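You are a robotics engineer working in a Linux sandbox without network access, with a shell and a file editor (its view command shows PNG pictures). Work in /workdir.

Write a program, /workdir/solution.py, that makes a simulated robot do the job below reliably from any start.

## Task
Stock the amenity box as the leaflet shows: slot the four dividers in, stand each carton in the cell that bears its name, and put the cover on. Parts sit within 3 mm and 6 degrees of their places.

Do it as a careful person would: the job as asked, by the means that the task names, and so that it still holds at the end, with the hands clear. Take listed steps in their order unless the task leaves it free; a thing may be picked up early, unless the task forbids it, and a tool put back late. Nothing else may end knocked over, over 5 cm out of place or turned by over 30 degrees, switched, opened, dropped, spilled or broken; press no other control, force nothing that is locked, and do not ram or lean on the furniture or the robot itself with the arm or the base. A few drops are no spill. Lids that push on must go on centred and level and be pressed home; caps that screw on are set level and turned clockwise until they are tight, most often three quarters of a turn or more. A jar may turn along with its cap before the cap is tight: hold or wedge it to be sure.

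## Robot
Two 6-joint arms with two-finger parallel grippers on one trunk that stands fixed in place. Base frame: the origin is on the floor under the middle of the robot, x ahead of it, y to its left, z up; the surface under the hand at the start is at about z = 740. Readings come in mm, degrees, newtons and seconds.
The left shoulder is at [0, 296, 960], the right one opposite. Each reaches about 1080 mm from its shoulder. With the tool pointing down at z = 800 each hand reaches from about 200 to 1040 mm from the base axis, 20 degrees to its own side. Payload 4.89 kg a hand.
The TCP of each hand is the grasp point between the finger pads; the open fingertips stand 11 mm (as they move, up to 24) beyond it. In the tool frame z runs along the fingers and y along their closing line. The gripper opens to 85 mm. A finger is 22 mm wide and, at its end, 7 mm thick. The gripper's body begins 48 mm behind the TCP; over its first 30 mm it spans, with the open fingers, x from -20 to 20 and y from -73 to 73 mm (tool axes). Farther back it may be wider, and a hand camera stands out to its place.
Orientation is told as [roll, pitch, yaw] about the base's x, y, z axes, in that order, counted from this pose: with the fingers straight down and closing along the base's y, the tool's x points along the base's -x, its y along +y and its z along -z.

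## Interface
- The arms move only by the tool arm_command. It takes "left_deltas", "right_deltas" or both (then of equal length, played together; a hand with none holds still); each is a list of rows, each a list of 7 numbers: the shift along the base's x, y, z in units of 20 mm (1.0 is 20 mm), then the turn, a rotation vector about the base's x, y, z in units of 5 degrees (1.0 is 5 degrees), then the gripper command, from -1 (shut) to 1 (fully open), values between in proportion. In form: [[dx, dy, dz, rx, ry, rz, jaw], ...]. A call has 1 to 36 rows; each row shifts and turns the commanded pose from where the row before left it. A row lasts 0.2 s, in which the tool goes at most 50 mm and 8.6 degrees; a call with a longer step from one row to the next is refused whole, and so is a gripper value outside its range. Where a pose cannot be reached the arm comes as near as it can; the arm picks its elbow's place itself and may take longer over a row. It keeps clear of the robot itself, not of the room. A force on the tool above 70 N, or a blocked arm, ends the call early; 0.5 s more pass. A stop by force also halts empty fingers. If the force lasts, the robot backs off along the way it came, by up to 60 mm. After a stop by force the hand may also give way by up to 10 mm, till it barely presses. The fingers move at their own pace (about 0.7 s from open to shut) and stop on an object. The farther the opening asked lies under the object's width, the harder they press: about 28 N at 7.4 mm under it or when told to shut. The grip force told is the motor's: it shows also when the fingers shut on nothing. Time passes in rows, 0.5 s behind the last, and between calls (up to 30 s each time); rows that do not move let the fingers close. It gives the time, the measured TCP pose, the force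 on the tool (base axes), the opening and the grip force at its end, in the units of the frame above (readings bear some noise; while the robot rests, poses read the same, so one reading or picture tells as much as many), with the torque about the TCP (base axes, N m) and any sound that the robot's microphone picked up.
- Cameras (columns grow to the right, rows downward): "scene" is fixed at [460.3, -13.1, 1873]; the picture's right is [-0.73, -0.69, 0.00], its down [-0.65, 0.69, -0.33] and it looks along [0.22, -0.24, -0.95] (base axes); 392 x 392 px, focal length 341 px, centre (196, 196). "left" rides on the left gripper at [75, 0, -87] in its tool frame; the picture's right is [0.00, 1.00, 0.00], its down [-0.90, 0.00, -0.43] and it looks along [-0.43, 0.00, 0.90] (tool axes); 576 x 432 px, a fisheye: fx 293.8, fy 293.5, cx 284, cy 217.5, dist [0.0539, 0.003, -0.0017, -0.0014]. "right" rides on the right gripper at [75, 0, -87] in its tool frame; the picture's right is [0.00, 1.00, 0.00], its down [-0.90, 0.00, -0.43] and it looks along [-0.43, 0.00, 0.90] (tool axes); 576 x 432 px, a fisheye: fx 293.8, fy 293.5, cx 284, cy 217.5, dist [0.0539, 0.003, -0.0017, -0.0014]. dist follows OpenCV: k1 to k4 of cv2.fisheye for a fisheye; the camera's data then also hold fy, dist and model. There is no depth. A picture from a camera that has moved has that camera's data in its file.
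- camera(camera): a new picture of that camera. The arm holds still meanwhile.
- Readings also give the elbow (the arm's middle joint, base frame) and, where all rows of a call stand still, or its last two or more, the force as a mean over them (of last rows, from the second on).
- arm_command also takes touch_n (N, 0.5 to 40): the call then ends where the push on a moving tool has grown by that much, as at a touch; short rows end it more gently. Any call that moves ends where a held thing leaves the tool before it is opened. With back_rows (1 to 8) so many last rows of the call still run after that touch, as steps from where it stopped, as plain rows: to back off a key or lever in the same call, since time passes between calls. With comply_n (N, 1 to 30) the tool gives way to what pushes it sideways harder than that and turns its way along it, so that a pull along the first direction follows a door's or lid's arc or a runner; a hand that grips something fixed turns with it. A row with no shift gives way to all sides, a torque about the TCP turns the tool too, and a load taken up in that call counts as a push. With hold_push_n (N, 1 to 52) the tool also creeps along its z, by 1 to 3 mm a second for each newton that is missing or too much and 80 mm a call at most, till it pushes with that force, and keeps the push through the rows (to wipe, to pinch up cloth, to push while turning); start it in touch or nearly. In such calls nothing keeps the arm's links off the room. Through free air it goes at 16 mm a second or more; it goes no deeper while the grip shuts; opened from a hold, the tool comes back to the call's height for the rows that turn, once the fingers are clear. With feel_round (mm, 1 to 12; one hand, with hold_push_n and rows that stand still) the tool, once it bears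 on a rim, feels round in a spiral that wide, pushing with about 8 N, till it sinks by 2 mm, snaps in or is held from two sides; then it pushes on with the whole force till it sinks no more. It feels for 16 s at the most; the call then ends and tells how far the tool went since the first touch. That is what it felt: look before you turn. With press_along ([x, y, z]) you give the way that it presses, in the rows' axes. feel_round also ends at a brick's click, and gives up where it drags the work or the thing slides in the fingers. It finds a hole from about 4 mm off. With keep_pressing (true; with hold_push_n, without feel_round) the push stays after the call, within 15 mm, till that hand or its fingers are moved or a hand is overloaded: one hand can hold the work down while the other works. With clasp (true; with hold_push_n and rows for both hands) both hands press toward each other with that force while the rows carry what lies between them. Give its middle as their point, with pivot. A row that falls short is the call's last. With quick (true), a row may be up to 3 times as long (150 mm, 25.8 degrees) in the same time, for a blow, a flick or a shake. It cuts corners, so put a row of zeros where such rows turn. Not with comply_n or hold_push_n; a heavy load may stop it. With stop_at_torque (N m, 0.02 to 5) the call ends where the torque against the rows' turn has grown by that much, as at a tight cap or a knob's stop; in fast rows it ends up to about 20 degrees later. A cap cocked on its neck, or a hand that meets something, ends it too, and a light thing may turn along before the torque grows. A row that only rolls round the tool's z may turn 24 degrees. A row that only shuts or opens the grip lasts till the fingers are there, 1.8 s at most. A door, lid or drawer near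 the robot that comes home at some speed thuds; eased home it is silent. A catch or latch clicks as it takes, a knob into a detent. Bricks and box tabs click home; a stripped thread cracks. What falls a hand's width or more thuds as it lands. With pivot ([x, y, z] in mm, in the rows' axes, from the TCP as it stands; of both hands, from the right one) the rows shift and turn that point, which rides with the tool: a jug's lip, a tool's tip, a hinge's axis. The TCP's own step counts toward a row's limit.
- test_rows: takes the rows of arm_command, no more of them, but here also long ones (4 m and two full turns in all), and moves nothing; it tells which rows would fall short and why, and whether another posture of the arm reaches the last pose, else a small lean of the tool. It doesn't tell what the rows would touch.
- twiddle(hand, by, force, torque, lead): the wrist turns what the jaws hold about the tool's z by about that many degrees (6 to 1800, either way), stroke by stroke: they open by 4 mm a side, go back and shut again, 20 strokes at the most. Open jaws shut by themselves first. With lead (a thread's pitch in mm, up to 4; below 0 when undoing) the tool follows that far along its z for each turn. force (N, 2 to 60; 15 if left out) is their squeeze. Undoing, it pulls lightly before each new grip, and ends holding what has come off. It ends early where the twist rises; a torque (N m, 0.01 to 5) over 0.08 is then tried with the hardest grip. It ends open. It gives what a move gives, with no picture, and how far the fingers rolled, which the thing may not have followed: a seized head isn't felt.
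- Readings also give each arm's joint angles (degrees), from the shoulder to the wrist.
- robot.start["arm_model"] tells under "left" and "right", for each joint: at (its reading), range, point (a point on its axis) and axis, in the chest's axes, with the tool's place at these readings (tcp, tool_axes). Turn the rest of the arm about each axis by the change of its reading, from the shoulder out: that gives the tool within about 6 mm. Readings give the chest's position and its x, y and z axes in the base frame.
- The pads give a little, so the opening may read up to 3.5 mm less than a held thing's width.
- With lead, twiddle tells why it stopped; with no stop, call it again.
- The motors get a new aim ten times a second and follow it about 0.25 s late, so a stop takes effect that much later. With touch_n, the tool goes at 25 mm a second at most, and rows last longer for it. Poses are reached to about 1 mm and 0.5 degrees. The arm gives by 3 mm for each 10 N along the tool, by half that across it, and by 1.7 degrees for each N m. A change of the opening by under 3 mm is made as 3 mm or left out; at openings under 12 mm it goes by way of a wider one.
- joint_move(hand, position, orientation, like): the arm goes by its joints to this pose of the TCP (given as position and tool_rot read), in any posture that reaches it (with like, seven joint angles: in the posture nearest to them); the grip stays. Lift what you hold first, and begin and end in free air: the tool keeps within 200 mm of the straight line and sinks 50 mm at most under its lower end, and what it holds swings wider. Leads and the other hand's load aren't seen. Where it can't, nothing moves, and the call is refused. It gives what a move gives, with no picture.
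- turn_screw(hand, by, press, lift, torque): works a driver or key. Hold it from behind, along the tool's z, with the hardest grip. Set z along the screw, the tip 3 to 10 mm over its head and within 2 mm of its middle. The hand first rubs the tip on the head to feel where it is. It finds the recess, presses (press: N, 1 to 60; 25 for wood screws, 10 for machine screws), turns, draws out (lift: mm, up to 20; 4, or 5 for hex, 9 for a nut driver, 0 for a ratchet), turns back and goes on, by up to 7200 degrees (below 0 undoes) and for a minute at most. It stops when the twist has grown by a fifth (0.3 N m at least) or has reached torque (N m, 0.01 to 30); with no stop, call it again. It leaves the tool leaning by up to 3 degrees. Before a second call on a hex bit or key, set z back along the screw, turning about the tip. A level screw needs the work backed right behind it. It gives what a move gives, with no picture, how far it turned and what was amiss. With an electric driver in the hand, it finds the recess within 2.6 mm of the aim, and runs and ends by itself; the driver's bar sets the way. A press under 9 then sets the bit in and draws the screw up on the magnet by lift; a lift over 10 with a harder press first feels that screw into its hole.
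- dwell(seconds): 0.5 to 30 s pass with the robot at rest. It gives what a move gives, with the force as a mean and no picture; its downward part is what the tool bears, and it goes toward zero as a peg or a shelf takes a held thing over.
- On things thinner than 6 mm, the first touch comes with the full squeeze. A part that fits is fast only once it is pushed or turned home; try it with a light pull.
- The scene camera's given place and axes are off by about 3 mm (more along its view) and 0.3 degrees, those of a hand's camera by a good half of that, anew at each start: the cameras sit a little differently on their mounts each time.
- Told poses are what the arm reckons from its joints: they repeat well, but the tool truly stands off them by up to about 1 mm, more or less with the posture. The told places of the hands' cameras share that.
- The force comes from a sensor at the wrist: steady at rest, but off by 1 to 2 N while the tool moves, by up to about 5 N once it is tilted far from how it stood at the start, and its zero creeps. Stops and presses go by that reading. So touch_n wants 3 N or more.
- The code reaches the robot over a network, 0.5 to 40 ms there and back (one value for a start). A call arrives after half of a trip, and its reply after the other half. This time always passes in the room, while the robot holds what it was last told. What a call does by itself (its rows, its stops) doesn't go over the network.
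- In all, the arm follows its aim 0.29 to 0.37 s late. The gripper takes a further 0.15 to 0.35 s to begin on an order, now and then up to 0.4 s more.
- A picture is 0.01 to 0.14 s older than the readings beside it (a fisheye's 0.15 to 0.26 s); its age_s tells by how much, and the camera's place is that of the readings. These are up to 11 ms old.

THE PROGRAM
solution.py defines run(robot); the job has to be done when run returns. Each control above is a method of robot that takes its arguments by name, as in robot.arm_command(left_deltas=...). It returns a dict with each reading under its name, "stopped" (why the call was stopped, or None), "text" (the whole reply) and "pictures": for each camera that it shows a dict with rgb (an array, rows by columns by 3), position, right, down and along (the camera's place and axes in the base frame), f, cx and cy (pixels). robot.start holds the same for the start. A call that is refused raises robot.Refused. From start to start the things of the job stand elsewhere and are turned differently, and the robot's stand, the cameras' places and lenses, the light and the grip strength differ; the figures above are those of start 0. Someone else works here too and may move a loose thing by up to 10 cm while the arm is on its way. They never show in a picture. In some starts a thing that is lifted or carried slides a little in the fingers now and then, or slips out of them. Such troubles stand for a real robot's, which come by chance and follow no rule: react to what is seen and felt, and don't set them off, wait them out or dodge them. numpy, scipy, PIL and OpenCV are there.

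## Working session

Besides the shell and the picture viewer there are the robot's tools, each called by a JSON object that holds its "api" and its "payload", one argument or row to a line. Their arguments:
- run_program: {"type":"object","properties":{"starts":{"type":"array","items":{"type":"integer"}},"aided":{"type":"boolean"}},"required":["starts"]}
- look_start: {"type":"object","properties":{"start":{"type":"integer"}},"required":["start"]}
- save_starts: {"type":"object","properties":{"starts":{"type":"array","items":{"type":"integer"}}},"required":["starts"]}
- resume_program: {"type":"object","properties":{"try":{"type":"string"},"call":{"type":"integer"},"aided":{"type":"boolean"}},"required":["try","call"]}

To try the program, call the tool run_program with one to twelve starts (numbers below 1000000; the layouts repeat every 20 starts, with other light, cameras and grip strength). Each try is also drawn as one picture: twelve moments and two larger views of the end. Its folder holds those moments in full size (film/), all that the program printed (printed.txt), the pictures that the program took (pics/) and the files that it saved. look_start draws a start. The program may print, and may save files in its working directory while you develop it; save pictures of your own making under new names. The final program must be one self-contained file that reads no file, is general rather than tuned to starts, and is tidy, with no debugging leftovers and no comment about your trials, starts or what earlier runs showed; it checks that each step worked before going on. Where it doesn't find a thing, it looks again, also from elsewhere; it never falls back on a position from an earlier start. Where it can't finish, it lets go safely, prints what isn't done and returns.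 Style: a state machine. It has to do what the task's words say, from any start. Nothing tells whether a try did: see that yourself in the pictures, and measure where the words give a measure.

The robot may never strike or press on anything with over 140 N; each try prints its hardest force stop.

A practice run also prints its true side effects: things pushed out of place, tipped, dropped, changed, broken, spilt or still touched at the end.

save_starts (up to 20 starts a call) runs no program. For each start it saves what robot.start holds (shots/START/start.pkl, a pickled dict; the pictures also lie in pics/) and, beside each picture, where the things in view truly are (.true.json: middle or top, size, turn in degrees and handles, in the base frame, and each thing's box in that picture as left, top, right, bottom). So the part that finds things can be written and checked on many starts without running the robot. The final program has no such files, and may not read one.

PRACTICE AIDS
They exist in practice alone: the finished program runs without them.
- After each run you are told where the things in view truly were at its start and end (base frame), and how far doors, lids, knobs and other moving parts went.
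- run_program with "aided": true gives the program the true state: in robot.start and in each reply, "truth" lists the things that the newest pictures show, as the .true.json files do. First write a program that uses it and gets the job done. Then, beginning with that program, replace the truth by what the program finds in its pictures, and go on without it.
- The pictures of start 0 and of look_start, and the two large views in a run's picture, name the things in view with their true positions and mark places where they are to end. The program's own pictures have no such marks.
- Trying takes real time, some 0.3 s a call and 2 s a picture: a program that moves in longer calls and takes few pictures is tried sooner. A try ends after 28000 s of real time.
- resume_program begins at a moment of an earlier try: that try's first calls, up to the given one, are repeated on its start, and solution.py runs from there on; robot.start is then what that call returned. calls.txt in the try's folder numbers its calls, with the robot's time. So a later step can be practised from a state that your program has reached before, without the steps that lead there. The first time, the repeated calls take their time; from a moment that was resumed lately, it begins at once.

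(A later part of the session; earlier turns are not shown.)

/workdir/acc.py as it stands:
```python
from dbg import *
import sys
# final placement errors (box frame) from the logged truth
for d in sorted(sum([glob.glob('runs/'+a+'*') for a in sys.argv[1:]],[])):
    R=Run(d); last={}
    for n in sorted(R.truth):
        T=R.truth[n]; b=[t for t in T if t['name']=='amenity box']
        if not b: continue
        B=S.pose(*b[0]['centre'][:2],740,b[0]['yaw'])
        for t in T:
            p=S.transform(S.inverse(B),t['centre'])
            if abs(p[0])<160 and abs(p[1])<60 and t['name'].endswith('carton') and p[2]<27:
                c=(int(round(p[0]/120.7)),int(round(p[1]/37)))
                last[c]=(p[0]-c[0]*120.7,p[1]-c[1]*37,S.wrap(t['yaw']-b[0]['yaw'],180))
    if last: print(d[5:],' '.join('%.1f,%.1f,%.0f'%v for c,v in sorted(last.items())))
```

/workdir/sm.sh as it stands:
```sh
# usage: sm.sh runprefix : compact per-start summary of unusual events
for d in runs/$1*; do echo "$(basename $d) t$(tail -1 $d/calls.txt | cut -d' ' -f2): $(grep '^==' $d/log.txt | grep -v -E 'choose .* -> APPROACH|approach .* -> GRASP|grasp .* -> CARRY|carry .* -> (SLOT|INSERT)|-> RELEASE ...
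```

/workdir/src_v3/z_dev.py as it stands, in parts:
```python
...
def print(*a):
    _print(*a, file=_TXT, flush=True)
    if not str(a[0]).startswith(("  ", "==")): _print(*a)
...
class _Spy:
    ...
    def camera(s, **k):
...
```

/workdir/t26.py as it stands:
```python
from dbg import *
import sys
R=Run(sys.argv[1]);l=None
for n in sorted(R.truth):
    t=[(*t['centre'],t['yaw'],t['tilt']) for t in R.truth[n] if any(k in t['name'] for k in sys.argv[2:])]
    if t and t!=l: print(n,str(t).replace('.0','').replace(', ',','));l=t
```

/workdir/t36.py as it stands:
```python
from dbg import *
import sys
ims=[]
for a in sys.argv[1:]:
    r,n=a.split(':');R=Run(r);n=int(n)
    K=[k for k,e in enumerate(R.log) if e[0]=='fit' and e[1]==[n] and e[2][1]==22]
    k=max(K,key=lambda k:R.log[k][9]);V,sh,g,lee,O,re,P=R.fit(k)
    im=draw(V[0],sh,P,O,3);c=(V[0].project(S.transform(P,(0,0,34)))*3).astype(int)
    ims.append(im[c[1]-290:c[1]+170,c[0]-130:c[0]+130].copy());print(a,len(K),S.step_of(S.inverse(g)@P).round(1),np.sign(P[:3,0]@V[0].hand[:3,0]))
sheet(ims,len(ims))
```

{"api": "run_program", "payload": {
  "starts": [41,42,43,44,45,46,47,48,49,50,51,52],
  "aided": true
}}

```text
start 41: the program ran to its end; ended at 550 s after 280 calls; force stops 0; side effects: none; picture: runs/026_start41/film.png
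truly, at the start (base frame, mm): amenity box middle [712.0, 101.0, 755.0], turned 78.0 degrees; long divider middle [641.0, 449.0, 756.0], turned 9.0 degrees; short divider middle [655.0, 366.0, 756.0], turned 9.0 degrees; long divider middle [648.0, 407.0, 756.0], turned 9.0 degrees; short divider middle [662.0, 324.0, 756.0], turned 9.0 degrees; shower cap carton middle [566.0, -214.0, 757.0], turned -6.0 degrees; cotton buds carton middle [573.0, -316.0, 757.0], turned 42.0 degrees; shoe sponge carton middle [695.0, -369.0, 757.0], turned 174.0 degrees; dental kit carton middle [492.0, -202.0, 757.0], turned -93.0 degrees; dental kit carton middle [819.0, -254.0, 757.0], turned 32.0 degrees; comb carton middle [689.0, -224.0, 757.0], turned -97.0 degrees; sewing kit carton middle [587.0, -415.0, 757.0], turned 145.0 degrees; ear plugs carton middle [554.0, -121.0, 757.0], turned -31.0 degrees; hand cream carton middle [501.0, -335.0, 757.0], turned 115.0 degrees; bamboo cover middle [511.0, 101.0, 771.0], turned -90.0 degrees; divider stand middle [652.0, 387.0, 746.0], turned -81.0 degrees
truly, at the end (base frame, mm): amenity box middle [711.0, 99.0, 755.0], turned 78.0 degrees; bamboo cover middle [710.0, 100.0, 778.0], turned -102.0 degrees; divider stand middle [652.0, 387.0, 746.0], turned -81.0 degrees
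The box is stocked and covered.

start 42: the program ran to its end; ended at 702 s after 350 calls; force stops 0; side effects: none; picture: runs/026_start42/film.png
truly, at the start (base frame, mm): amenity box middle [780.0, -91.0, 755.0], turned -91.0 degrees; long divider middle [714.0, 292.0, 756.0], turned 14.0 degrees; short divider middle [734.0, 210.0, 756.0], turned 14.0 degrees; long divider middle [724.0, 251.0, 756.0], turned 14.0 degrees; short divider middle [744.0, 169.0, 756.0], turned 14.0 degrees; shower cap carton middle [997.0, -355.0, 757.0], turned -77.0 degrees; cotton buds carton middle [534.0, -423.0, 757.0], turned -30.0 degrees; shoe sponge carton middle [643.0, -520.0, 757.0], turned -75.0 degrees; dental kit carton middle [722.0, -368.0, 757.0], turned -81.0 degrees; dental kit carton middle [890.0, -431.0, 757.0], turned -99.0 degrees; comb carton middle [816.0, -385.0, 757.0], turned -90.0 degrees; sewing kit carton middle [605.0, -445.0, 757.0], turned 95.0 degrees; ear plugs carton middle [556.0, -316.0, 757.0], turned 176.0 degrees; hand cream carton middle [726.0, -539.0, 757.0], turned -173.0 degrees; bamboo cover middle [614.0, -99.0, 771.0], turned -91.0 degrees; divider stand middle [729.0, 230.0, 746.0], turned -76.0 degrees
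truly, at the end (base frame, mm): amenity box middle [778.0, -90.0, 755.0], turned -91.0 degrees; long divider middle [760.0, -90.0, 758.0], turned -91.0 degrees; short divider middle [777.0, -177.0, 758.0], turned -1.0 degrees; long divider middle [797.0, -90.0, 758.0], turned -91.0 degrees; short divider middle [779.0, -3.0, 758.0], turned -1.0 degrees; dental kit carton middle [777.0, -89.0, 764.0], turned -91.0 degrees; dental kit carton middle [741.0, -90.0, 764.0], turned -90.0 degrees; comb carton middle [815.0, -90.0, 764.0], turned -90.0 degrees; bamboo cover middle [777.0, -90.0, 778.0], turned -91.0 degrees
The box is stocked and covered.

start 43: the program ran to its end; ended at 629 s after 307 calls; force stops 0; side effects: none; picture: runs/026_start43/film.png
truly, at the start (base frame, mm): amenity box middle [590.0, -50.0, 755.0], turned -90.0 degrees; long divider middle [500.0, 302.0, 756.0], turned -2.0 degrees; short divider middle [497.0, 218.0, 756.0], turned -2.0 degrees; long divider middle [498.0, 260.0, 756.0], turned -2.0 degrees; short divider middle [496.0, 177.0, 756.0], turned -2.0 degrees; shower cap carton middle [627.0, -250.0, 757.0], turned -9.0 degrees; cotton buds carton middle [360.0, -480.0, 757.0], turned 4.0 degrees; shoe sponge carton middle [394.0, -389.0, 757.0], turned -76.0 degrees; dental kit carton middle [404.0, -278.0, 757.0], turned -6.0 degrees; dental kit carton middle [722.0, -143.0, 757.0], turned 86.0 degrees; comb carton middle [553.0, -367.0, 757.0], turned 33.0 degrees; sewing kit carton middle [438.0, -519.0, 757.0], turned -103.0 degrees; ear plugs carton middle [743.0, -288.0, 757.0], turned 2.0 degrees; hand cream carton middle [732.0, -474.0, 757.0], turned 49.0 degrees; bamboo cover middle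 [422.0, -31.0, 771.0], turned -95.0 degrees; divider stand middle [498.0, 239.0, 746.0], turned -92.0 degrees
truly, at the end (base frame, mm): amenity box middle [588.0, -47.0, 755.0], turned -90.0 degrees; long divider middle [570.0, -48.0, 758.0], turned -90.0 degrees; short divider middle [589.0, -134.0, 758.0], turned 0.0 degrees; long divider middle [607.0, -48.0, 758.0], turned -90.0 degrees; short divider middle [589.0, 39.0, 758.0], turned 0.0 degrees; shower cap carton middle [551.0, 72.0, 764.0], turned -90.0 degrees; dental kit carton middle [588.0, -48.0, 764.0], turned -90.0 degrees; dental kit carton middle [552.0, -48.0, 764.0], turned 90.0 degrees; comb carton middle [625.0, -48.0, 764.0], turned 90.0 degrees; ear plugs carton middle [588.0, -169.0, 764.0], turned 90.0 degrees; hand cream carton middle [625.0, -169.0, 764.0], turned 90.0 degrees; bamboo cover middle [587.0, -48.0, 778.0], turned -90.0 degrees; divider stand middle [498.0, 239.0, 746.0], turned -92.0 degrees
The box is stocked and covered.

start 44: the program ran to its end; ended at 720 s after 353 calls; force stops 0; side effects: none; picture: runs/026_start44/film.png
truly, at the start (base frame, mm): amenity box middle [794.0, -4.0, 755.0], turned -91.0 degrees; long divider middle [675.0, 353.0, 756.0], turned 23.0 degrees; short divider middle [707.0, 275.0, 756.0], turned 23.0 degrees; long divider middle [691.0, 314.0, 756.0], turned 23.0 degrees; short divider middle [723.0, 237.0, 756.0], turned 23.0 degrees; shower cap carton middle [608.0, -255.0, 757.0], turned 82.0 degrees; cotton buds carton middle [966.0, -247.0, 757.0], turned -87.0 degrees; shoe sponge carton middle [674.0, -255.0, 757.0], turned -90.0 degrees; dental kit carton middle [949.0, -394.0, 757.0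], turned -59.0 degrees; dental kit carton middle [851.0, -409.0, 757.0], turned 100.0 degrees; comb carton middle [910.0, -83.0, 757.0], turned 92.0 degrees; sewing kit carton middle [642.0, -360.0, 757.0], turned 144.0 degrees; ear plugs carton middle [753.0, -411.0, 757.0], turned 113.0 degrees; hand cream carton middle [667.0, -547.0, 757.0], turned -141.0 degrees; bamboo cover middle [602.0, 1.0, 771.0], turned -94.0 degrees; divider stand middle [699.0, 295.0, 746.0], turned -67.0 degrees
truly, at the end (base frame, mm): amenity box middle [792.0, -7.0, 755.0], turned -91.0 degrees; long divider middle [774.0, -7.0, 758.0], turned 89.0 degrees; short divider middle [791.0, -93.0, 758.0], turned -1.0 degrees; long divider middle [811.0, -7.0, 758.0], turned 89.0 degrees; short divider middle [795.0, 79.0, 758.0], turned -1.0 degrees; shower cap carton middle [758.0, 114.0, 764.0], turned 89.0 degrees; cotton buds carton middle [794.0, 112.0, 764.0], turned -91.0 degrees; shoe sponge carton middle [832.0, 112.0, 764.0], turned -91.0 degrees; dental kit carton middle [793.0, -7.0, 764.0], turned -91.0 degrees; dental kit carton middle [756.0, -7.0, 764.0], turned 90.0 degrees; comb carton middle [829.0, -8.0, 764.0], turned 89.0 degrees; bamboo cover middle [792.0, -7.0, 778.0], turned -91.0 degrees; divider stand middle [699.0, 295.0, 746.0], turned -67.0 degrees
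The box is stocked and covered.

start 45: the program ran to its end; ended at 683 s after 342 calls; force stops 0; side effects: none; picture: runs/026_start45/film.png
truly, at the start (base frame, mm): amenity box middle [739.0, 92.0, 755.0], turned -93.0 degrees; long divider middle [778.0, 515.0, 756.0], turned 3.0 degrees; short divider middle [782.0, 431.0, 756.0], turned 3.0 degrees; long divider middle [780.0, 473.0, 756.0], turned 3.0 degrees; short divider middle [784.0, 389.0, 756.0], turned 3.0 degrees; shower cap carton middle [869.0, 12.0, 757.0], turned -164.0 degrees; cotton buds carton middle [577.0, -324.0, 757.0], turned -78.0 degrees; shoe sponge carton middle [560.0, -435.0, 757.0], turned 60.0 degrees; dental kit carton middle [738.0, -405.0, 757.0], turned 53.0 degrees; dental kit carton middle [881.0, -224.0, 757.0], turned 82.0 degrees; comb carton middle [742.0, -244.0, 757.0], turned -170.0 degrees; sewing kit carton middle [504.0, -309.0, 757.0], turned -148.0 degrees; ear plugs carton middle [594.0, -203.0, 757.0], turned -43.0 degrees; hand cream carton middle [484.0, -116.0, 757.0], turned -72.0 degrees; bamboo cover middle [535.0, 171.0, 771.0], turned -90.0 degrees; divider stand middle [781.0, 452.0, 746.0], turned -87.0 degrees
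truly, at the end (base frame, mm): amenity box middle [738.0, 90.0, 755.0], turned -92.0 degrees; bamboo cover middle [737.0, 91.0, 778.0], turned -92.0 degrees
The box is stocked and covered.

start 46: the program ran to its end; ended at 601 s after 284 calls; force stops 0; side effects: none; picture: runs/026_start46/film.png
truly, at the start (base frame, mm): amenity box middle [759.0, 74.0, 755.0], turned 102.0 degrees; long divider middle [754.0, 466.0, 756.0], turned -9.0 degrees; short divider middle [740.0, 383.0, 756.0], turned -9.0 degrees; long divider middle [747.0, 424.0, 756.0], turned -9.0 degrees; short divider middle [733.0, 341.0, 756.0], turned -9.0 degrees; shower cap carton middle [662.0, -397.0, 757.0], turned 125.0 degrees; cotton buds carton middle [522.0, -452.0, 757.0], turned -111.0 degrees; shoe sponge carton middle [512.0, -304.0, 757.0], turned 21.0 degrees; dental kit carton middle [968.0, -210.0, 757.0], turned -104.0 degrees; dental kit carton middle [748.0, -190.0, 757.0], turned 47.0 degrees; comb carton middle [754.0, -387.0, 757.0], turned -69.0 degrees; sewing kit carton middle [595.0, -138.0, 757.0], turned -164.0 degrees; ear plugs carton middle [600.0, -326.0, 757.0], turned -78.0 degrees; hand cream carton middle [604.0, -205.0, 757.0], turned 39.0 degrees; bamboo cover middle [543.0, 89.0, 771.0], turned -89.0 degrees; divider stand middle [743.0, 404.0, 746.0], turned -99.0 degrees
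truly, at the end (base frame, mm): amenity box middle [757.0, 74.0, 755.0], turned 102.0 degrees; bamboo cover middle [757.0, 74.0, 778.0], turned -78.0 degrees; divider stand middle [743.0, 403.0, 746.0], turned -100.0 degrees
The box is stocked and covered.

start 47: the program ran to its end; ended at 554 s after 280 calls; force stops 0; side effects: none; picture: runs/026_start47/film.png
truly, at the start (base frame, mm): amenity box middle [603.0, 128.0, 755.0], turned -97.0 degrees; long divider middle [563.0, 514.0, 756.0], turned -7.0 degrees; short divider middle [553.0, 430.0, 756.0], turned -7.0 degrees; long divider middle [558.0, 472.0, 756.0], turned -7.0 degrees; short divider middle [548.0, 389.0, 756.0], turned -7.0 degrees; shower cap carton middle [363.0, -161.0, 757.0], turned 149.0 degrees; cotton buds carton middle [505.0, -216.0, 757.0], turned -59.0 degrees; shoe sponge carton middle [615.0, -396.0, 757.0], turned 89.0 degrees; dental kit carton middle [752.0, -267.0, 757.0], turned -75.0 degrees; dental kit carton middle [640.0, -181.0, 757.0], turned -89.0 degrees; comb carton middle [582.0, -166.0, 757.0], turned -95.0 degrees; sewing kit carton middle [394.0, -324.0, 757.0], turned 72.0 degrees; ear plugs carton middle [532.0, -335.0, 757.0], turned 24.0 degrees; hand cream carton middle [440.0, -212.0, 757.0], turned -76.0 degrees; bamboo cover middle [393.0, 86.0, 771.0], turned -93.0 degrees; divider stand middle [555.0, 451.0, 746.0], turned -97.0 degrees
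truly, at the end (base frame, mm): amenity box middle [600.0, 126.0, 755.0], turned -97.0 degrees; bamboo cover middle [600.0, 126.0, 778.0], turned -97.0 degrees; divider stand middle [555.0, 451.0, 746.0], turned -97.0 degrees
The box is stocked and covered.

start 48: the program ran to its end; ended at 646 s after 322 calls; force stops 0; side effects: none; picture: runs/026_start48/film.png
truly, at the start (base frame, mm): amenity box middle [707.0, -63.0, 755.0], turned 82.0 degrees; long divider middle [744.0, 307.0, 756.0], turned -2.0 degrees; short divider middle [741.0, 223.0, 756.0], turned -2.0 degrees; long divider middle [743.0, 265.0, 756.0], turned -2.0 degrees; short divider middle [740.0, 181.0, 756.0], turned -2.0 degrees; shower cap carton middle [463.0, -284.0, 757.0], turned -101.0 degrees; cotton buds carton middle [554.0, -285.0, 757.0], turned -104.0 degrees; shoe sponge carton middle [558.0, -398.0, 757.0], turned 146.0 degrees; dental kit carton middle [707.0, -393.0, 757.0], turned -2.0 degrees; dental kit carton middle [796.0, -309.0, 757.0], turned 167.0 degrees; comb carton middle [680.0, -533.0, 757.0], turned 23.0 degrees; sewing kit carton middle [556.0, -475.0, 757.0], turned 149.0 degrees; ear plugs carton middle [653.0, -309.0, 757.0], turned 74.0 degrees; hand cream carton middle [446.0, -451.0, 757.0], turned -81.0 degrees; bamboo cover middle [514.0, -25.0, 771.0], turned -94.0 degrees; divider stand middle [742.0, 244.0, 746.0], turned -92.0 degrees
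truly, at the end (base frame, mm): amenity box middle [704.0, -65.0, 755.0], turned 82.0 degrees; long divider middle [723.0, -68.0, 758.0], turned 82.0 degrees; short divider middle [717.0, 21.0, 758.0], turned -8.0 degrees; long divider middle [686.0, -63.0, 758.0], turned 82.0 degrees; short divider middle [694.0, -151.0, 758.0], turned -7.0 degrees; dental kit carton middle [704.0, -65.0, 764.0], turned 82.0 degrees; dental kit carton middle [741.0, -70.0, 764.0], turned -98.0 degrees; ear plugs carton middle [719.0, 55.0, 764.0], turned 82.0 degrees; bamboo cover middle [705.0, -64.0, 778.0], turned -98.0 degrees
The box is stocked and covered.

start 49: the program ran to its end; ended at 563 s after 280 calls; force stops 0; side effects: none; picture: runs/026_start49/film.png
truly, at the start (base frame, mm): amenity box middle [633.0, 8.0, 755.0], turned -88.0 degrees; long divider middle [583.0, 364.0, 756.0], turned -3.0 degrees; short divider middle [578.0, 280.0, 756.0], turned -3.0 degrees; long divider middle [581.0, 322.0, 756.0], turned -3.0 degrees; short divider middle [576.0, 238.0, 756.0], turned -3.0 degrees; shower cap carton middle [467.0, -331.0, 757.0], turned -72.0 degrees; cotton buds carton middle [383.0, -314.0, 757.0], turned 153.0 degrees; shoe sponge carton middle [421.0, -423.0, 757.0], turned 31.0 degrees; dental kit carton middle [543.0, -282.0, 757.0], turned -89.0 degrees; dental kit carton middle [685.0, -349.0, 757.0], turned -69.0 degrees; comb carton middle [599.0, -281.0, 757.0], turned -85.0 degrees; sewing kit carton middle [538.0, -456.0, 757.0], turned 160.0 degrees; ear plugs carton middle [507.0, -151.0, 757.0], turned -102.0 degrees; hand cream carton middle [423.0, -484.0, 757.0], turned 168.0 degrees; bamboo cover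 middle [395.0, -16.0, 771.0], turned -87.0 degrees; divider stand middle [579.0, 301.0, 746.0], turned -93.0 degrees
truly, at the end (base frame, mm): amenity box middle [630.0, 12.0, 755.0], turned -88.0 degrees; long divider middle [612.0, 11.0, 758.0], turned -88.0 degrees; short divider middle [633.0, -75.0, 758.0], turned 2.0 degrees; long divider middle [649.0, 12.0, 758.0], turned -88.0 degrees; short divider middle [628.0, 98.0, 758.0], turned 2.0 degrees; shower cap carton middle [590.0, 131.0, 764.0], turned -88.0 degrees; dental kit carton middle [593.0, 11.0, 764.0], turned -88.0 degrees; dental kit carton middle [631.0, 11.0, 764.0], turned -88.0 degrees; comb carton middle [667.0, 12.0, 764.0], turned -88.0 degrees; ear plugs carton middle [634.0, -110.0, 764.0], turned -88.0 degrees; bamboo cover middle [630.0, 11.0, 778.0], turned -88.0 degrees; divider stand middle [579.0, 301.0, 746.0], turned -93.0 degrees
The box is stocked and covered.

start 50: the program ran to its end; ended at 573 s after 288 calls; force stops 0; side effects: none; picture: runs/026_start50/film.png
truly, at the start (base frame, mm): amenity box middle [695.0, 51.0, 755.0], turned -85.0 degrees; long divider middle [585.0, 442.0, 756.0], turned -28.0 degrees; short divider middle [545.0, 368.0, 756.0], turned -28.0 degrees; long divider middle [565.0, 405.0, 756.0], turned -28.0 degrees; short divider middle [525.0, 331.0, 756.0], turned -28.0 degrees; shower cap carton middle [554.0, -102.0, 757.0], turned -81.0 degrees; cotton buds carton middle [443.0, -172.0, 757.0], turned 167.0 degrees; shoe sponge carton middle [467.0, -476.0, 757.0], turned -156.0 degrees; dental kit carton middle [872.0, -232.0, 757.0], turned -138.0 degrees; dental kit carton middle [770.0, -222.0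, 757.0], turned -89.0 degrees; comb carton middle [464.0, -240.0, 757.0], turned 18.0 degrees; sewing kit carton middle [572.0, -327.0, 757.0], turned -117.0 degrees; ear plugs carton middle [606.0, -171.0, 757.0], turned 20.0 degrees; hand cream carton middle [388.0, -326.0, 757.0], turned -142.0 degrees; bamboo cover middle [450.0, 39.0, 771.0], turned -92.0 degrees; divider stand middle [555.0, 386.0, 746.0], turned -118.0 degrees
truly, at the end (base frame, mm): amenity box middle [694.0, 52.0, 755.0], turned -85.0 degrees; long divider middle [675.0, 51.0, 758.0], turned -85.0 degrees; short divider middle [702.0, -34.0, 758.0], turned 6.0 degrees; long divider middle [712.0, 54.0, 758.0], turned -85.0 degrees; short divider middle [686.0, 138.0, 758.0], turned 5.0 degrees; shower cap carton middle [645.0, 169.0, 764.0], turned -85.0 degrees; dental kit carton middle [694.0, 53.0, 764.0], turned -84.0 degrees; dental kit carton middle [658.0, 48.0, 764.0], turned -84.0 degrees; comb carton middle [731.0, 55.0, 764.0], turned -84.0 degrees; ear plugs carton middle [705.0, -68.0, 764.0], turned -85.0 degrees; bamboo cover middle [694.0, 51.0, 778.0], turned -85.0 degrees; divider stand middle [555.0, 386.0, 746.0], turned -118.0 degrees
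The box is stocked and covered.

start 51: the program ran to its end; ended at 579 s after 277 calls; force stops 0; side effects: none; picture: runs/026_start51/film.png
truly, at the start (base frame, mm): amenity box middle [641.0, -19.0, 755.0], turned -91.0 degrees; long divider middle [696.0, 361.0, 756.0], turned -10.0 degrees; short divider middle [681.0, 278.0, 756.0], turned -10.0 degrees; long divider middle [688.0, 320.0, 756.0], turned -10.0 degrees; short divider middle [673.0, 237.0, 756.0], turned -10.0 degrees; shower cap carton middle [515.0, -284.0, 757.0], turned -65.0 degrees; cotton buds carton middle [499.0, -523.0, 757.0], turned 90.0 degrees; shoe sponge carton middle [568.0, -519.0, 757.0], turned -5.0 degrees; dental kit carton middle [698.0, -309.0, 757.0], turned 85.0 degrees; dental kit carton middle [779.0, -379.0, 757.0], turned 98.0 degrees; comb carton middle [637.0, -336.0, 757.0], turned -100.0 degrees; sewing kit carton middle [428.0, -330.0, 757.0], turned -92.0 degrees; ear plugs carton middle [756.0, -190.0, 757.0], turned 117.0 degrees; hand cream carton middle [546.0, -425.0, 757.0], turned -98.0 degrees; bamboo cover middle [466.0, -61.0, 771.0], turned -91.0 degrees; divider stand middle [685.0, 299.0, 746.0], turned -100.0 degrees
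truly, at the end (base frame, mm): amenity box middle [639.0, -17.0, 755.0], turned -91.0 degrees; long divider middle [621.0, -16.0, 758.0], turned -91.0 degrees; short divider middle [638.0, -104.0, 758.0], turned -1.0 degrees; long divider middle [658.0, -18.0, 758.0], turned -91.0 degrees; short divider middle [641.0, 69.0, 758.0], turned -1.0 degrees; shower cap carton middle [605.0, 105.0, 764.0], turned -91.0 degrees; dental kit carton middle [638.0, -17.0, 764.0], turned 89.0 degrees; dental kit carton middle [602.0, -16.0, 764.0], turned 89.0 degrees; comb carton middle [677.0, -17.0, 764.0], turned -91.0 degrees; hand cream carton middle [674.0, -138.0, 764.0], turned -91.0 degrees; bamboo cover middle [639.0, -16.0, 778.0], turned -91.0 degrees; divider stand middle [684.0, 297.0, 746.0], turned -100.0 degrees
The box is stocked and covered.

start 52: the program ran to its end; ended at 558 s after 280 calls; force stops 0; side effects: none; picture: runs/026_start52/film.png
truly, at the start (base frame, mm): amenity box middle [773.0, -7.0, 755.0], turned -89.0 degrees; long divider middle [752.0, 387.0, 756.0], turned 7.0 degrees; short divider middle [763.0, 304.0, 756.0], turned 7.0 degrees; long divider middle [758.0, 346.0, 756.0], turned 7.0 degrees; short divider middle [768.0, 262.0, 756.0], turned 7.0 degrees; shower cap carton middle [647.0, -521.0, 757.0], turned -34.0 degrees; cotton buds carton middle [893.0, -143.0, 757.0], turned 114.0 degrees; shoe sponge carton middle [648.0, -376.0, 757.0], turned -75.0 degrees; dental kit carton middle [732.0, -291.0, 757.0], turned -89.0 degrees; dental kit carton middle [1018.0, -324.0, 757.0], turned -114.0 degrees; comb carton middle [844.0, -331.0, 757.0], turned -100.0 degrees; sewing kit carton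 middle [776.0, -462.0, 757.0], turned -19.0 degrees; ear plugs carton middle [919.0, -287.0, 757.0], turned 89.0 degrees; hand cream carton middle [597.0, -277.0, 757.0], turned -158.0 degrees; bamboo cover middle [597.0, -2.0, 771.0], turned -88.0 degrees; divider stand middle [760.0, 325.0, 746.0], turned -83.0 degrees
truly, at the end (base frame, mm): amenity box middle [770.0, -10.0, 755.0], turned -89.0 degrees; long divider middle [752.0, -11.0, 758.0], turned 91.0 degrees; short divider middle [773.0, -97.0, 758.0], turned 2.0 degrees; long divider middle [789.0, -10.0, 758.0], turned 91.0 degrees; short divider middle [769.0, 76.0, 758.0], turned 1.0 degrees; cotton buds carton middle [767.0, 110.0, 764.0], turned 91.0 degrees; shoe sponge carton middle [805.0, 112.0, 764.0], turned -89.0 degrees; dental kit carton middle [771.0, -10.0, 764.0], turned -89.0 degrees; dental kit carton middle [735.0, -10.0, 764.0], turned -88.0 degrees; comb carton middle [807.0, -8.0, 764.0], turned -89.0 degrees; sewing kit carton middle [736.0, -131.0, 764.0], turned -89.0 degrees; ear plugs carton middle [773.0, -131.0, 764.0], turned 92.0 degrees; hand cream carton middle [810.0, -130.0, 764.0], turned -89.0 degrees; bamboo cover middle [770.0, -11.0, 778.0], turned -89.0 degrees
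The box is stocked and covered.
```

```bash
cd /workdir; sh sm.sh 026 | cut -c1-420; python acc.py 026 | python -c "
import sys,math
for l in sys.stdin:
    a=l.split();e=[tuple(map(float,x.split(','))) for x in a[1:]];print(a[0],len(e),'max %.1f'%max(math.hypot(*x[:2]) for x in e),[x for x in e if math.hypot(*x[:2])>2])"; grep -h "judge.*False" runs/026*/log.txt | cut -c1-70
```

```text
026_start41 t549.5:  choose cover>FINISH; 
026_start42 t702.5:  slot 1short>REGRIP x2; insert sewing kit>CARRY; choose cover>FINISH; 
026_start43 t629.2:  choose cover>FINISH; 
026_start44 t719.7:  insert cover>CARRY; grasp cover>SET_DOWN; set_down cover>CHOOSE; choose cover>FINISH; 
026_start45 t682.5:  choose cover>FINISH; 
026_start46 t600.8:  check hand cream>SEARCH; search hand cream>CHOOSE; choose cover>FINISH; 
026_start47 t553.9:  choose cover>FINISH; 
026_start48 t646.4:  grasp 1long>DROPPED; dropped 1long>SEARCH; search 1long>CHOOSE; approach shoe sponge>SEARCH; search shoe sponge>CHOOSE; choose cover>FINISH; 
026_start49 t562.7:  choose cover>FINISH; 
026_start50 t573.1:  approach comb>SEARCH; search comb>CHOOSE; choose cover>FINISH; 
026_start51 t579.0:  choose cover>FINISH; 
026_start52 t557.9:  choose cover>FINISH; 
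026_start41 9 max 1.3 []
026_start42 9 max 2.1 [(0.4, -2.1, 1.0)]
026_start43 9 max 1.7 []
026_start44 9 max 1.7 []
026_start45 9 max 2.0 [(-0.9, -1.8, 0.0)]
026_start46 9 max 1.6 []
026_start47 9 max 2.1 [(1.0, 1.8, 0.0)]
026_start48 9 max 1.8 []
026_start49 9 max 1.6 []
026_start50 9 max 1.9 []
026_start51 9 max 1.2 []
026_start52 9 max 2.1 [(-0.6, 2.0, 1.0)]
  judge ear plugs carton False [0.9, 2.0, 0.0, 0.0, 0.0] at 774.2 -210
  judge ear plugs carton False [0.2, 3.5, 0.0, 0.1, 0.0] at 584.5 -168
  judge cotton buds carton False [4.0, 0.7, 0.0, 0.2, 0.0] at 794.9 11
  judge cover False [0.0, 0.1, 0.0, 0.0, 0.0] at 792.7 -8.1 767.5 -0.8
  judge shoe sponge carton False [3.9, 0.6, 0.0, 0.3, 0.0] at 779.3 21
  judge comb carton False [0.2, 3.7, 0.0, 0.0, 0.0] at 770.9 88.2 764.
  judge comb carton False [2.3, 0.5, 0.0, 0.2, 0.0] at 774.2 84.8 764.
  judge first long divider False [329.3, 5.7, 2.5, 84.3, 0.0] at 738.1
  judge shoe sponge carton False [267.6, 2.5, 7.5, 63.3, 0.0] at 614.5
  judge shoe sponge carton False [2.7, 0.3, 0.0, 0.4, 0.0] at 651.9 -1
  judge comb carton False [216.8, 271.4, 7.5, 75.3, 0.0] at 482.2 -186
```

```bash
cd /workdir && cat > t40.sh <<'E'
# context of a failed judgement: t40.sh rundir name
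grep -v "fit#" runs/$1/log.txt | grep -B${3:-14} -m1 "$2" | cut -c1-${4:-135}
E
sh t40.sh 026_start44 "judge cotton buds carton False" 15; echo; sh t40.sh 026_start45 "judge shoe sponge carton False" 15
```

```text
== on_grasp cotton buds carton -> CARRY
  r n19  -> 792.1 114.3 841.8 -90.8 -0.1 6.4 F[0.5, 0.5, -0.2] T[-0.04, 0.07, -0.04] w22.0 g9.5 t245.7 
  truth [([792.0, -7.0, 755.0], -91.0, 0), ([795.0, 115.0, 807.0], -91.0, 1)]
  look 26
  held True at 794.3 114.3 806.3 89.2 -0.1 0.2 d [0.2, 0.7, -0.7, 0.6, -0.2, -0.0]
== on_carry cotton buds carton -> INSERT
  r n1  -> 791.0 113.3 838.7 -90.8 -0.1 6.9 F[0.1, 0.4, -0.2] T[-0.03, 0.02, -0.03] w22.0 g9.1 t246.8 
  r n2  -> 792.0 113.2 837.6 -90.8 -0.1 6.9 F[-0.1, 0.3, 0.1] T[-0.03, -0.02, -0.04] w22.0 g9.3 t247.9 
  r n30 {'touch_n': 5.0} -> 792.2 113.4 799.6 -90.8 -0.1 6.9 F[0.0, 0.0, 0.7] T[-0.01, 0.03, -0.02] w22.0 g9.7 t254.2 STOP
== on_insert cotton buds carton -> RELEASE
  r n4  -> 792.2 113.4 799.6 -90.8 -0.1 6.9 F[0.3, 0.3, 0.3] T[-0.01, 0.05, -0.01] w25.2 g0.1 t256.0 
  r n10  -> 791.9 113.4 839.3 -90.8 -0.1 6.9 F[0.1, 0.5, -0.1] T[-0.03, 0.03, -0.05] w25.2 g0.1 t258.7 
== on_release cotton buds carton -> CHECK
  truth [([792.0, -7.0, 755.0], -91.0, 0), ([795.0, 114.0, 764.0], -91.0, 0)]
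  look 27
  judge cotton buds carton False [4.0, 0.7, 0.0, 0.2, 0.0] at 794.9 117.0 764.5 -90.6 0.0 0.0

  r n7  -> 556.2 -440.0 838.4 60.0 -16.1 -0.1 F[-1.4, 0.5, -0.6] T[-0.04, -0.2, -0.05] w21.6 g10.2 t209.0 
== on_grasp shoe sponge carton -> CARRY
  r n26  -> 778.8 201.2 837.9 87.0 -16.3 0.1 F[-1.5, 0.3, -0.6] T[-0.03, -0.21, -0.05] w21.6 g10.4 t214.8 
  truth [([738.0, 90.0, 755.0], -92.0, 0), ([779.0, 208.0, 807.0], 87.0, 0)]
  look 22
  held True at 779.3 208.2 805.8 87.2 0.1 0.1 d [0.1, -0.2, -0.2, -0.0, 0.4, 0.2]
== on_carry shoe sponge carton -> INSERT
  r n1  -> 779.1 201.0 833.9 87.5 -16.3 0.1 F[-1.0, 0.1, -0.4] T[0.0, -0.12, -0.04] w21.6 g10.1 t215.9 
  r n30 {'touch_n': 5.0} -> 778.7 202.0 795.8 87.5 -16.4 0.0 F[-1.8, -0.2, 0.5] T[0.02, -0.22, -0.05] w21.6 g10.0 t222.3 STOP
== on_insert shoe sponge carton -> RELEASE
  r n4  -> 778.7 202.0 795.8 87.5 -16.4 0.1 F[-1.5, -0.2, -0.2] T[0.02, -0.19, -0.04] w25.3 g0.0 t224.3 
  r n10  -> 778.7 201.4 835.3 87.5 -16.4 0.1 F[-1.4, 0.2, -0.4] T[-0.02, -0.18, -0.05] w25.3 g0.0 t226.9 
== on_release shoe sponge carton -> CHECK
  truth [([738.0, 90.0, 755.0], -92.0, 0), ([779.0, 208.0, 764.0], 88.0, 0)]
  look 23
  judge shoe sponge carton False [3.9, 0.6, 0.0, 0.3, 0.0] at 779.3 212.4 764.5 -92.2 0.0 0.0
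```

```bash
cd /workdir && sh t40.sh 026_start44 "on_insert cover -> CARRY" 12;  python t26.py runs/026_start43 "ear plugs" | tail -5; python t26.py runs/026_start45 "comb" | tail -7
```

```text
== on_grasp cover -> CARRY
  r n11  -> 826.2 -8.0 863.3 -1.3 0.0 -0.1 F[0.0, 0.7, -2.3] T[-0.1, -0.01, -0.01] w22.0 g24.7 t582.3 
  truth [([792.0, -7.0, 755.0], -91.0, 0), ([826.0, -8.0, 823.0], -91.0, 0)]
  look 72
  held True at 826.6 -8.7 810.7 178.9 0.2 0.4 d [-0.4, 0.7, -2.6, 0.3, 0.2, 0.2]
== on_carry cover -> INSERT
  r n2  -> 791.8 -7.9 862.2 -1.4 0.0 0.4 F[0.1, -0.2, -2.6] T[0.05, 0.05, -0.03] w22.0 g24.8 t583.8 
  r n2  -> 791.9 -8.1 862.7 -1.3 0.1 0.4 F[0.3, 0.3, -2.5] T[-0.02, 0.06, -0.02] w22.0 g24.7 t584.8 
  r n2  -> 792.8 -7.9 862.6 -1.2 0.1 0.4 F[-0.3, 0.0, -3.0] T[0.01, 0.01, -0.01] w22.0 g24.4 t585.8 
  r n2  -> 792.6 -7.9 862.5 -1.1 0.1 0.4 F[0.1, 0.2, -2.9] T[-0.02, 0.01, -0.02] w22.0 g24.9 t586.8 
  r n33 {'touch_n': 5.0} -> 792.4 -7.8 824.0 -1.1 0.1 0.2 F[-0.2, 0.6, -2.0] T[-0.14, -0.07, 0.03] w22.0 g25.0 t593.2 STOP
  r n8  -> 792.6 -7.8 866.5 -1.1 0.1 0.4 F[-0.1, 0.3, -3.3] T[-0.04, -0.01, -0.02] w22.0 g24.6 t595.4 
== on_insert cover -> CARRY
50 [(587,-168,806,90,0)]
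51 [(587,-169,764,90,0)]
55 [(584,-169,764,90,0)]
67 [(588,-168,806,90,0)]
68 [(588,-169,764,90,0)]
38 [(775,88,806,-92,0)]
39 [(774,88,764,-92,0)]
43 [(771,88,764,-92,0)]
67 [(775,91,806,-92,0)]
68 [(775,87,764,-92,0)]
71 [(774,88,806,-93,0)]
72 [(775,88,764,-92,0)]
```

```bash
cd /workdir && sh t40.sh 026_start43 "judge sewing kit" 13 | grep -v "==" ; echo; sh t40.sh 026_start45 "judge dental kit" 14 | grep -v "=="; python t36.py 026_start44:27 026_start45:23 026_start43:55 026_start45:43
```

```text
  r n16  -> 550.6 -167.6 837.7 90.2 -0.4 0.0 F[0.4, 0.2, -0.2] T[-0.02, 0.06, 0.0] w21.6 g11.5 t454.7 
  truth [([588.0, -47.0, 755.0], -90.0, 0), ([588.0, -48.0, 764.0], -90.0, 0), ([552.0, -48.0, 764.0], 90.0, 0), ([551.0, -167.0, 806.0
  look 54
  held True at 550.5 -167.0 805.4 90.4 -0.0 -0.0 d [0.2, 0.1, -1.3, -0.0, 0.4, 0.2]
  r n1  -> 551.2 -168.5 835.3 89.7 -0.8 0.3 F[0.1, 0.0, -0.3] T[0.01, 0.04, 0.0] w21.6 g11.2 t455.7 
  r n30 {'touch_n': 5.0} -> 551.0 -168.4 796.0 89.7 -0.8 0.3 F[0.3, 0.3, 0.1] T[-0.03, 0.05, 0.01] w21.6 g11.5 t462.1 STOP
  r n4  -> 551.0 -168.4 796.0 89.7 -0.8 0.3 F[0.5, 0.2, 0.5] T[-0.03, 0.07, 0.02] w24.8 g0.1 t464.1 
  r n10  -> 551.4 -168.4 836.2 89.7 -0.8 0.3 F[0.5, 0.6, -0.7] T[-0.08, 0.08, 0.0] w25.2 g0.2 t466.7 
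  truth [([588.0, -47.0, 755.0], -90.0, 0), ([588.0, -48.0, 764.0], -90.0, 0), ([552.0, -48.0, 764.0], 90.0, 0), ([551.0, -168.0, 764.0
  look 55
  judge sewing kit carton True [0.9, 0.3, 0.0, 0.2, 0.0] at 551.1 -169.0 764.5 -90.3 0.0 0.0

  r n22  -> 737.2 89.2 837.4 87.8 -0.4 -0.2 F[-0.6, 0.5, 0.0] T[-0.07, -0.07, 0.02] w21.6 g9.9 t377.1 
  truth [([738.0, 90.0, 755.0], -92.0, 0), ([737.0, 89.0, 807.0], 88.0, 0), ([881.0, -224.0, 757.0], 82.0, 0), ([504.0, -309.0, 757.0],
  look 42
  held True at 737.4 89.2 807.1 87.8 0.6 -0.2 d [-0.5, -0.0, 0.7, 0.0, 1.0, -0.0]
  r n1  -> 737.4 89.0 832.7 87.8 -1.2 0.0 F[0.0, 0.9, -0.3] T[-0.1, 0.01, 0.02] w21.6 g10.5 t378.3 
  r n30 {'touch_n': 5.0} -> 737.8 89.6 795.0 87.8 -1.3 -0.1 F[-0.3, 0.3, 1.0] T[-0.12, -0.06, 0.02] w21.6 g11.1 t384.6 STOP
  r n4  -> 737.8 89.6 795.1 87.8 -1.3 -0.1 F[-0.4, 0.9, -0.2] T[-0.13, -0.03, 0.04] w25.3 g0.0 t386.4 
  r n10  -> 737.4 89.4 834.7 87.8 -1.3 -0.1 F[-0.5, 0.3, -0.4] T[-0.03, -0.07, 0.0] w25.3 g0.0 t389.0 
  truth [([738.0, 90.0, 755.0], -92.0, 0), ([738.0, 90.0, 764.0], 88.0, 0), ([881.0, -224.0, 757.0], 82.0, 0), ([504.0, -309.0, 757.0],
  look 43
  judge dental kit carton True [0.0, 0.3, 0.0, 0.3, 0.0] at 737.8 89.7 764.5 -92.1 0.0 0.0
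026_start44:27 6 [ 5.   0.7  0.1 -0.   0.   0.2] 1.0
026_start45:23 6 [ 1.   3.7 -0.2  0.  -0.  -0.4] -1.0
026_start43:55 1 [ 0.9 -0.3  0.6  0.   0.  -0.2] -1.0
026_start45:43 1 [ 0.   0.3  0.7  0.  -0.   0.3] -1.0
```

View /workdir/v/m.png

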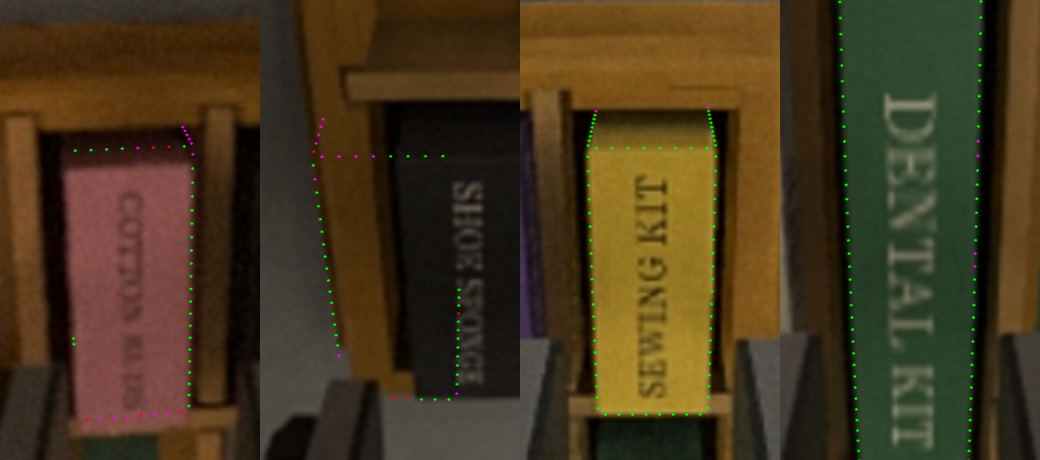

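```bash
cd /workdir && grep -n -E "45[4-6]\.|46[0-6]\." runs/026_start43/calls.txt | cut -c1-170; cp solution.py v/sol_keep.py; cat > solution.py <<'E'
def run(robot):
    def see(tag):
        t=robot.camera(camera="right")["truth"]
        t=t.get("things",t) if isinstance(t,dict) else t
        print(tag,[(x["name"][:3],x["centre"],x["tilt"]) for x in t if x["name"][:3] in("ear","sew")])
    j=lambda w:2*w/85.2-1
    see("start")
    for k in range(3):
        r=robot.arm_command(right_deltas=[[0,0,-0.075,0,0,0,j(18)]]*(22,3,8)[k],touch_n=5.0);see(("down",r["right_position"],r["right_wrist_force"]))
    r=robot.arm_command(right_deltas=[[0,0,0,0,0,0,j(25.2)]]*4);see(("open",r["right_width"]))
    for k in range(2):
        r=robot.arm_command(right_deltas=[[0,0,0.28,0,0,0,j(25.2)]]*(1,6)[k]);see(("up",r["right_position"]))
E
```

```text
233:233 454.7 s arm_command
234:234 454.7 s camera
235:235 455.7 s arm_command
236:236 462.1 s arm_command
237:237 464.1 s arm_command
238:238 466.7 s arm_command
239:239 466.7 s camera
```

{"api": "resume_program", "payload": {
  "try": "026_start43",
  "call": 235,
  "aided": true
}}

```text
start 43: the program ran to its end; ended at 468 s after 13 calls; force stops 0; side effects: none; picture: runs/027_start43/film.png
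truly, at the start (base frame, mm): amenity box middle [590.0, -50.0, 755.0], turned -90.0 degrees; long divider middle [500.0, 302.0, 756.0], turned -2.0 degrees; short divider middle [497.0, 218.0, 756.0], turned -2.0 degrees; long divider middle [498.0, 260.0, 756.0], turned -2.0 degrees; short divider middle [496.0, 177.0, 756.0], turned -2.0 degrees; shower cap carton middle [627.0, -250.0, 757.0], turned -9.0 degrees; cotton buds carton middle [360.0, -480.0, 757.0], turned 4.0 degrees; shoe sponge carton middle [394.0, -389.0, 757.0], turned -76.0 degrees; dental kit carton middle [404.0, -278.0, 757.0], turned -6.0 degrees; dental kit carton middle [722.0, -143.0, 757.0], turned 86.0 degrees; comb carton middle [553.0, -367.0, 757.0], turned 33.0 degrees; sewing kit carton middle [438.0, -519.0, 757.0], turned -103.0 degrees; ear plugs carton middle [743.0, -288.0, 757.0], turned 2.0 degrees; hand cream carton middle [732.0, -474.0, 757.0], turned 49.0 degrees; bamboo cover middle [422.0, -31.0, 771.0], turned -95.0 degrees; divider stand middle [498.0, 239.0, 746.0], turned -92.0 degrees
truly, at the end (base frame, mm): amenity box middle [588.0, -47.0, 755.0], turned -90.0 degrees; long divider middle [570.0, -48.0, 758.0], turned -90.0 degrees; short divider middle [589.0, -134.0, 758.0], turned 0.0 degrees; long divider middle [607.0, -48.0, 758.0], turned -90.0 degrees; short divider middle [589.0, 39.0, 758.0], turned 0.0 degrees; shower cap carton middle [551.0, 72.0, 764.0], turned -90.0 degrees; cotton buds carton middle [588.0, 72.0, 764.0], turned 90.0 degrees; shoe sponge carton middle [625.0, 73.0, 764.0], turned -90.0 degrees; dental kit carton middle [588.0, -48.0, 764.0], turned -90.0 degrees; dental kit carton middle [552.0, -48.0, 764.0], turned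 90.0 degrees; comb carton middle [625.0, -48.0, 764.0], turned 90.0 degrees; sewing kit carton middle [551.0, -168.0, 764.0], turned -90.0 degrees; ear plugs carton middle [585.0, -169.0, 764.0], turned 90.0 degrees; hand cream carton middle [625.0, -169.0, 764.0], turned 90.0 degrees; bamboo cover middle [422.0, -31.0, 771.0], turned -95.0 degrees; leaflet middle [883.0, -44.0, 873.0], turned -87.0 degrees
start [('sew', [551.0, -168.0, 804.0], 1), ('ear', [587.0, -169.0, 764.0], 0)]
('down', [551.6, -168.3, 802.3], [0.4, 0.1, 0.1]) [('sew', [551.0, -168.0, 771.0], 1), ('ear', [587.0, -169.0, 764.0], 0)]
('down', [551.4, -168.2, 797.4], [0.4, -0.1, -0.1]) [('sew', [551.0, -168.0, 766.0], 1), ('ear', [587.0, -169.0, 764.0], 0)]
('down', [551.6, -168.0, 796.0], [0.8, 0.2, 0.4]) [('sew', [551.0, -168.0, 765.0], 0), ('ear', [587.0, -169.0, 764.0], 0)]
('open', 24.8) [('sew', [551.0, -168.0, 764.0], 0), ('ear', [587.0, -169.0, 765.0], 5)]
('up', [551.1, -168.2, 801.3]) [('sew', [551.0, -168.0, 764.0], 0), ('ear', [585.0, -169.0, 764.0], 0)]
('up', [551.4, -168.1, 835.2]) [('sew', [551.0, -168.0, 764.0], 0), ('ear', [585.0, -169.0, 764.0], 0)]
```

```bash
cd /workdir && cat > solution.py <<'E'
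def run(robot):
    def see(tag):
        t=robot.camera(camera="right")["truth"]
        t=t.get("things",t) if isinstance(t,dict) else t
        print(tag,[(x["centre"][0],x["centre"][2],x["tilt"]) for x in t if x["name"][:3] in("ear",)])
    j=lambda w:2*w/85.2-1
    z=robot.start["right_position"][2]
    r=robot.arm_command(right_deltas=[[0,0,(804.5-z)/160,0,0,0,j(25.2)]]*8)
    for k in range(11):
        r=robot.arm_command(right_deltas=[[0,0,-0.05,0,0,0,j(25.2)]]*1+[[0,0,0,0,0,0,j(25.2)]]*2)
        see((r["right_position"][0],round(805.5-r["right_position"][2],1),r["right_width"],r["right_wrist_force"][2]))
E
```

```text
(no output)
```

{"api": "resume_program", "payload": {
  "try": "026_start43",
  "call": 238,
  "aided": true
}}

```text
start 43: the program ran to its end; ended at 483 s after 23 calls; force stops 0; side effects: ab kit7 is still touched; picture: runs/028_start43/film.png
truly, at the start (base frame, mm): amenity box middle [590.0, -50.0, 755.0], turned -90.0 degrees; long divider middle [500.0, 302.0, 756.0], turned -2.0 degrees; short divider middle [497.0, 218.0, 756.0], turned -2.0 degrees; long divider middle [498.0, 260.0, 756.0], turned -2.0 degrees; short divider middle [496.0, 177.0, 756.0], turned -2.0 degrees; shower cap carton middle [627.0, -250.0, 757.0], turned -9.0 degrees; cotton buds carton middle [360.0, -480.0, 757.0], turned 4.0 degrees; shoe sponge carton middle [394.0, -389.0, 757.0], turned -76.0 degrees; dental kit carton middle [404.0, -278.0, 757.0], turned -6.0 degrees; dental kit carton middle [722.0, -143.0, 757.0], turned 86.0 degrees; comb carton middle [553.0, -367.0, 757.0], turned 33.0 degrees; sewing kit carton middle [438.0, -519.0, 757.0], turned -103.0 degrees; ear plugs carton middle [743.0, -288.0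, 757.0], turned 2.0 degrees; hand cream carton middle [732.0, -474.0, 757.0], turned 49.0 degrees; bamboo cover middle [422.0, -31.0, 771.0], turned -95.0 degrees; divider stand middle [498.0, 239.0, 746.0], turned -92.0 degrees
truly, at the end (base frame, mm): amenity box middle [588.0, -47.0, 755.0], turned -90.0 degrees; long divider middle [570.0, -48.0, 758.0], turned -90.0 degrees; short divider middle [589.0, -134.0, 758.0], turned 0.0 degrees; long divider middle [607.0, -48.0, 758.0], turned -90.0 degrees; short divider middle [589.0, 39.0, 758.0], turned 0.0 degrees; shower cap carton middle [551.0, 72.0, 764.0], turned -90.0 degrees; cotton buds carton middle [588.0, 72.0, 764.0], turned 90.0 degrees; shoe sponge carton middle [625.0, 73.0, 764.0], turned -90.0 degrees; dental kit carton middle [588.0, -48.0, 764.0], turned -90.0 degrees; dental kit carton middle [552.0, -48.0, 764.0], turned 90.0 degrees; comb carton middle [625.0, -48.0, 764.0], turned 90.0 degrees; sewing kit carton middle [551.0, -168.0, 764.0], turned -90.0 degrees; ear plugs carton middle [585.0, -169.0, 764.0], turned 90.0 degrees; hand cream carton middle [625.0, -169.0, 764.0], turned 90.0 degrees; bamboo cover middle [422.0, -31.0, 771.0], turned -95.0 degrees; leaflet middle [883.0, -44.0, 873.0], turned -87.0 degrees
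(551.3, 2.8, 24.8, -0.2) [(584.0, 764.0, 0)]
(551.5, 3.8, 24.8, -0.2) [(584.0, 764.0, 0)]
(551.4, 4.7, 24.8, -0.1) [(584.0, 764.0, 0)]
(551.6, 5.8, 24.8, 0.2) [(584.0, 764.0, 0)]
(551.6, 6.1, 24.8, 2.1) [(585.0, 764.0, 0)]
(551.5, 6.2, 24.8, 4.5) [(585.0, 764.0, 0)]
(551.1, 6.4, 24.8, 3.6) [(585.0, 764.0, 0)]
(551.2, 6.5, 24.8, 8.0) [(585.0, 764.0, 0)]
(551.6, 6.6, 24.8, 12.7) [(585.0, 764.0, 0)]
(551.7, 6.7, 25.2, 12.3) [(585.0, 764.0, 0)]
(551.5, 6.8, 25.2, 14.4) [(585.0, 764.0, 0)]
```

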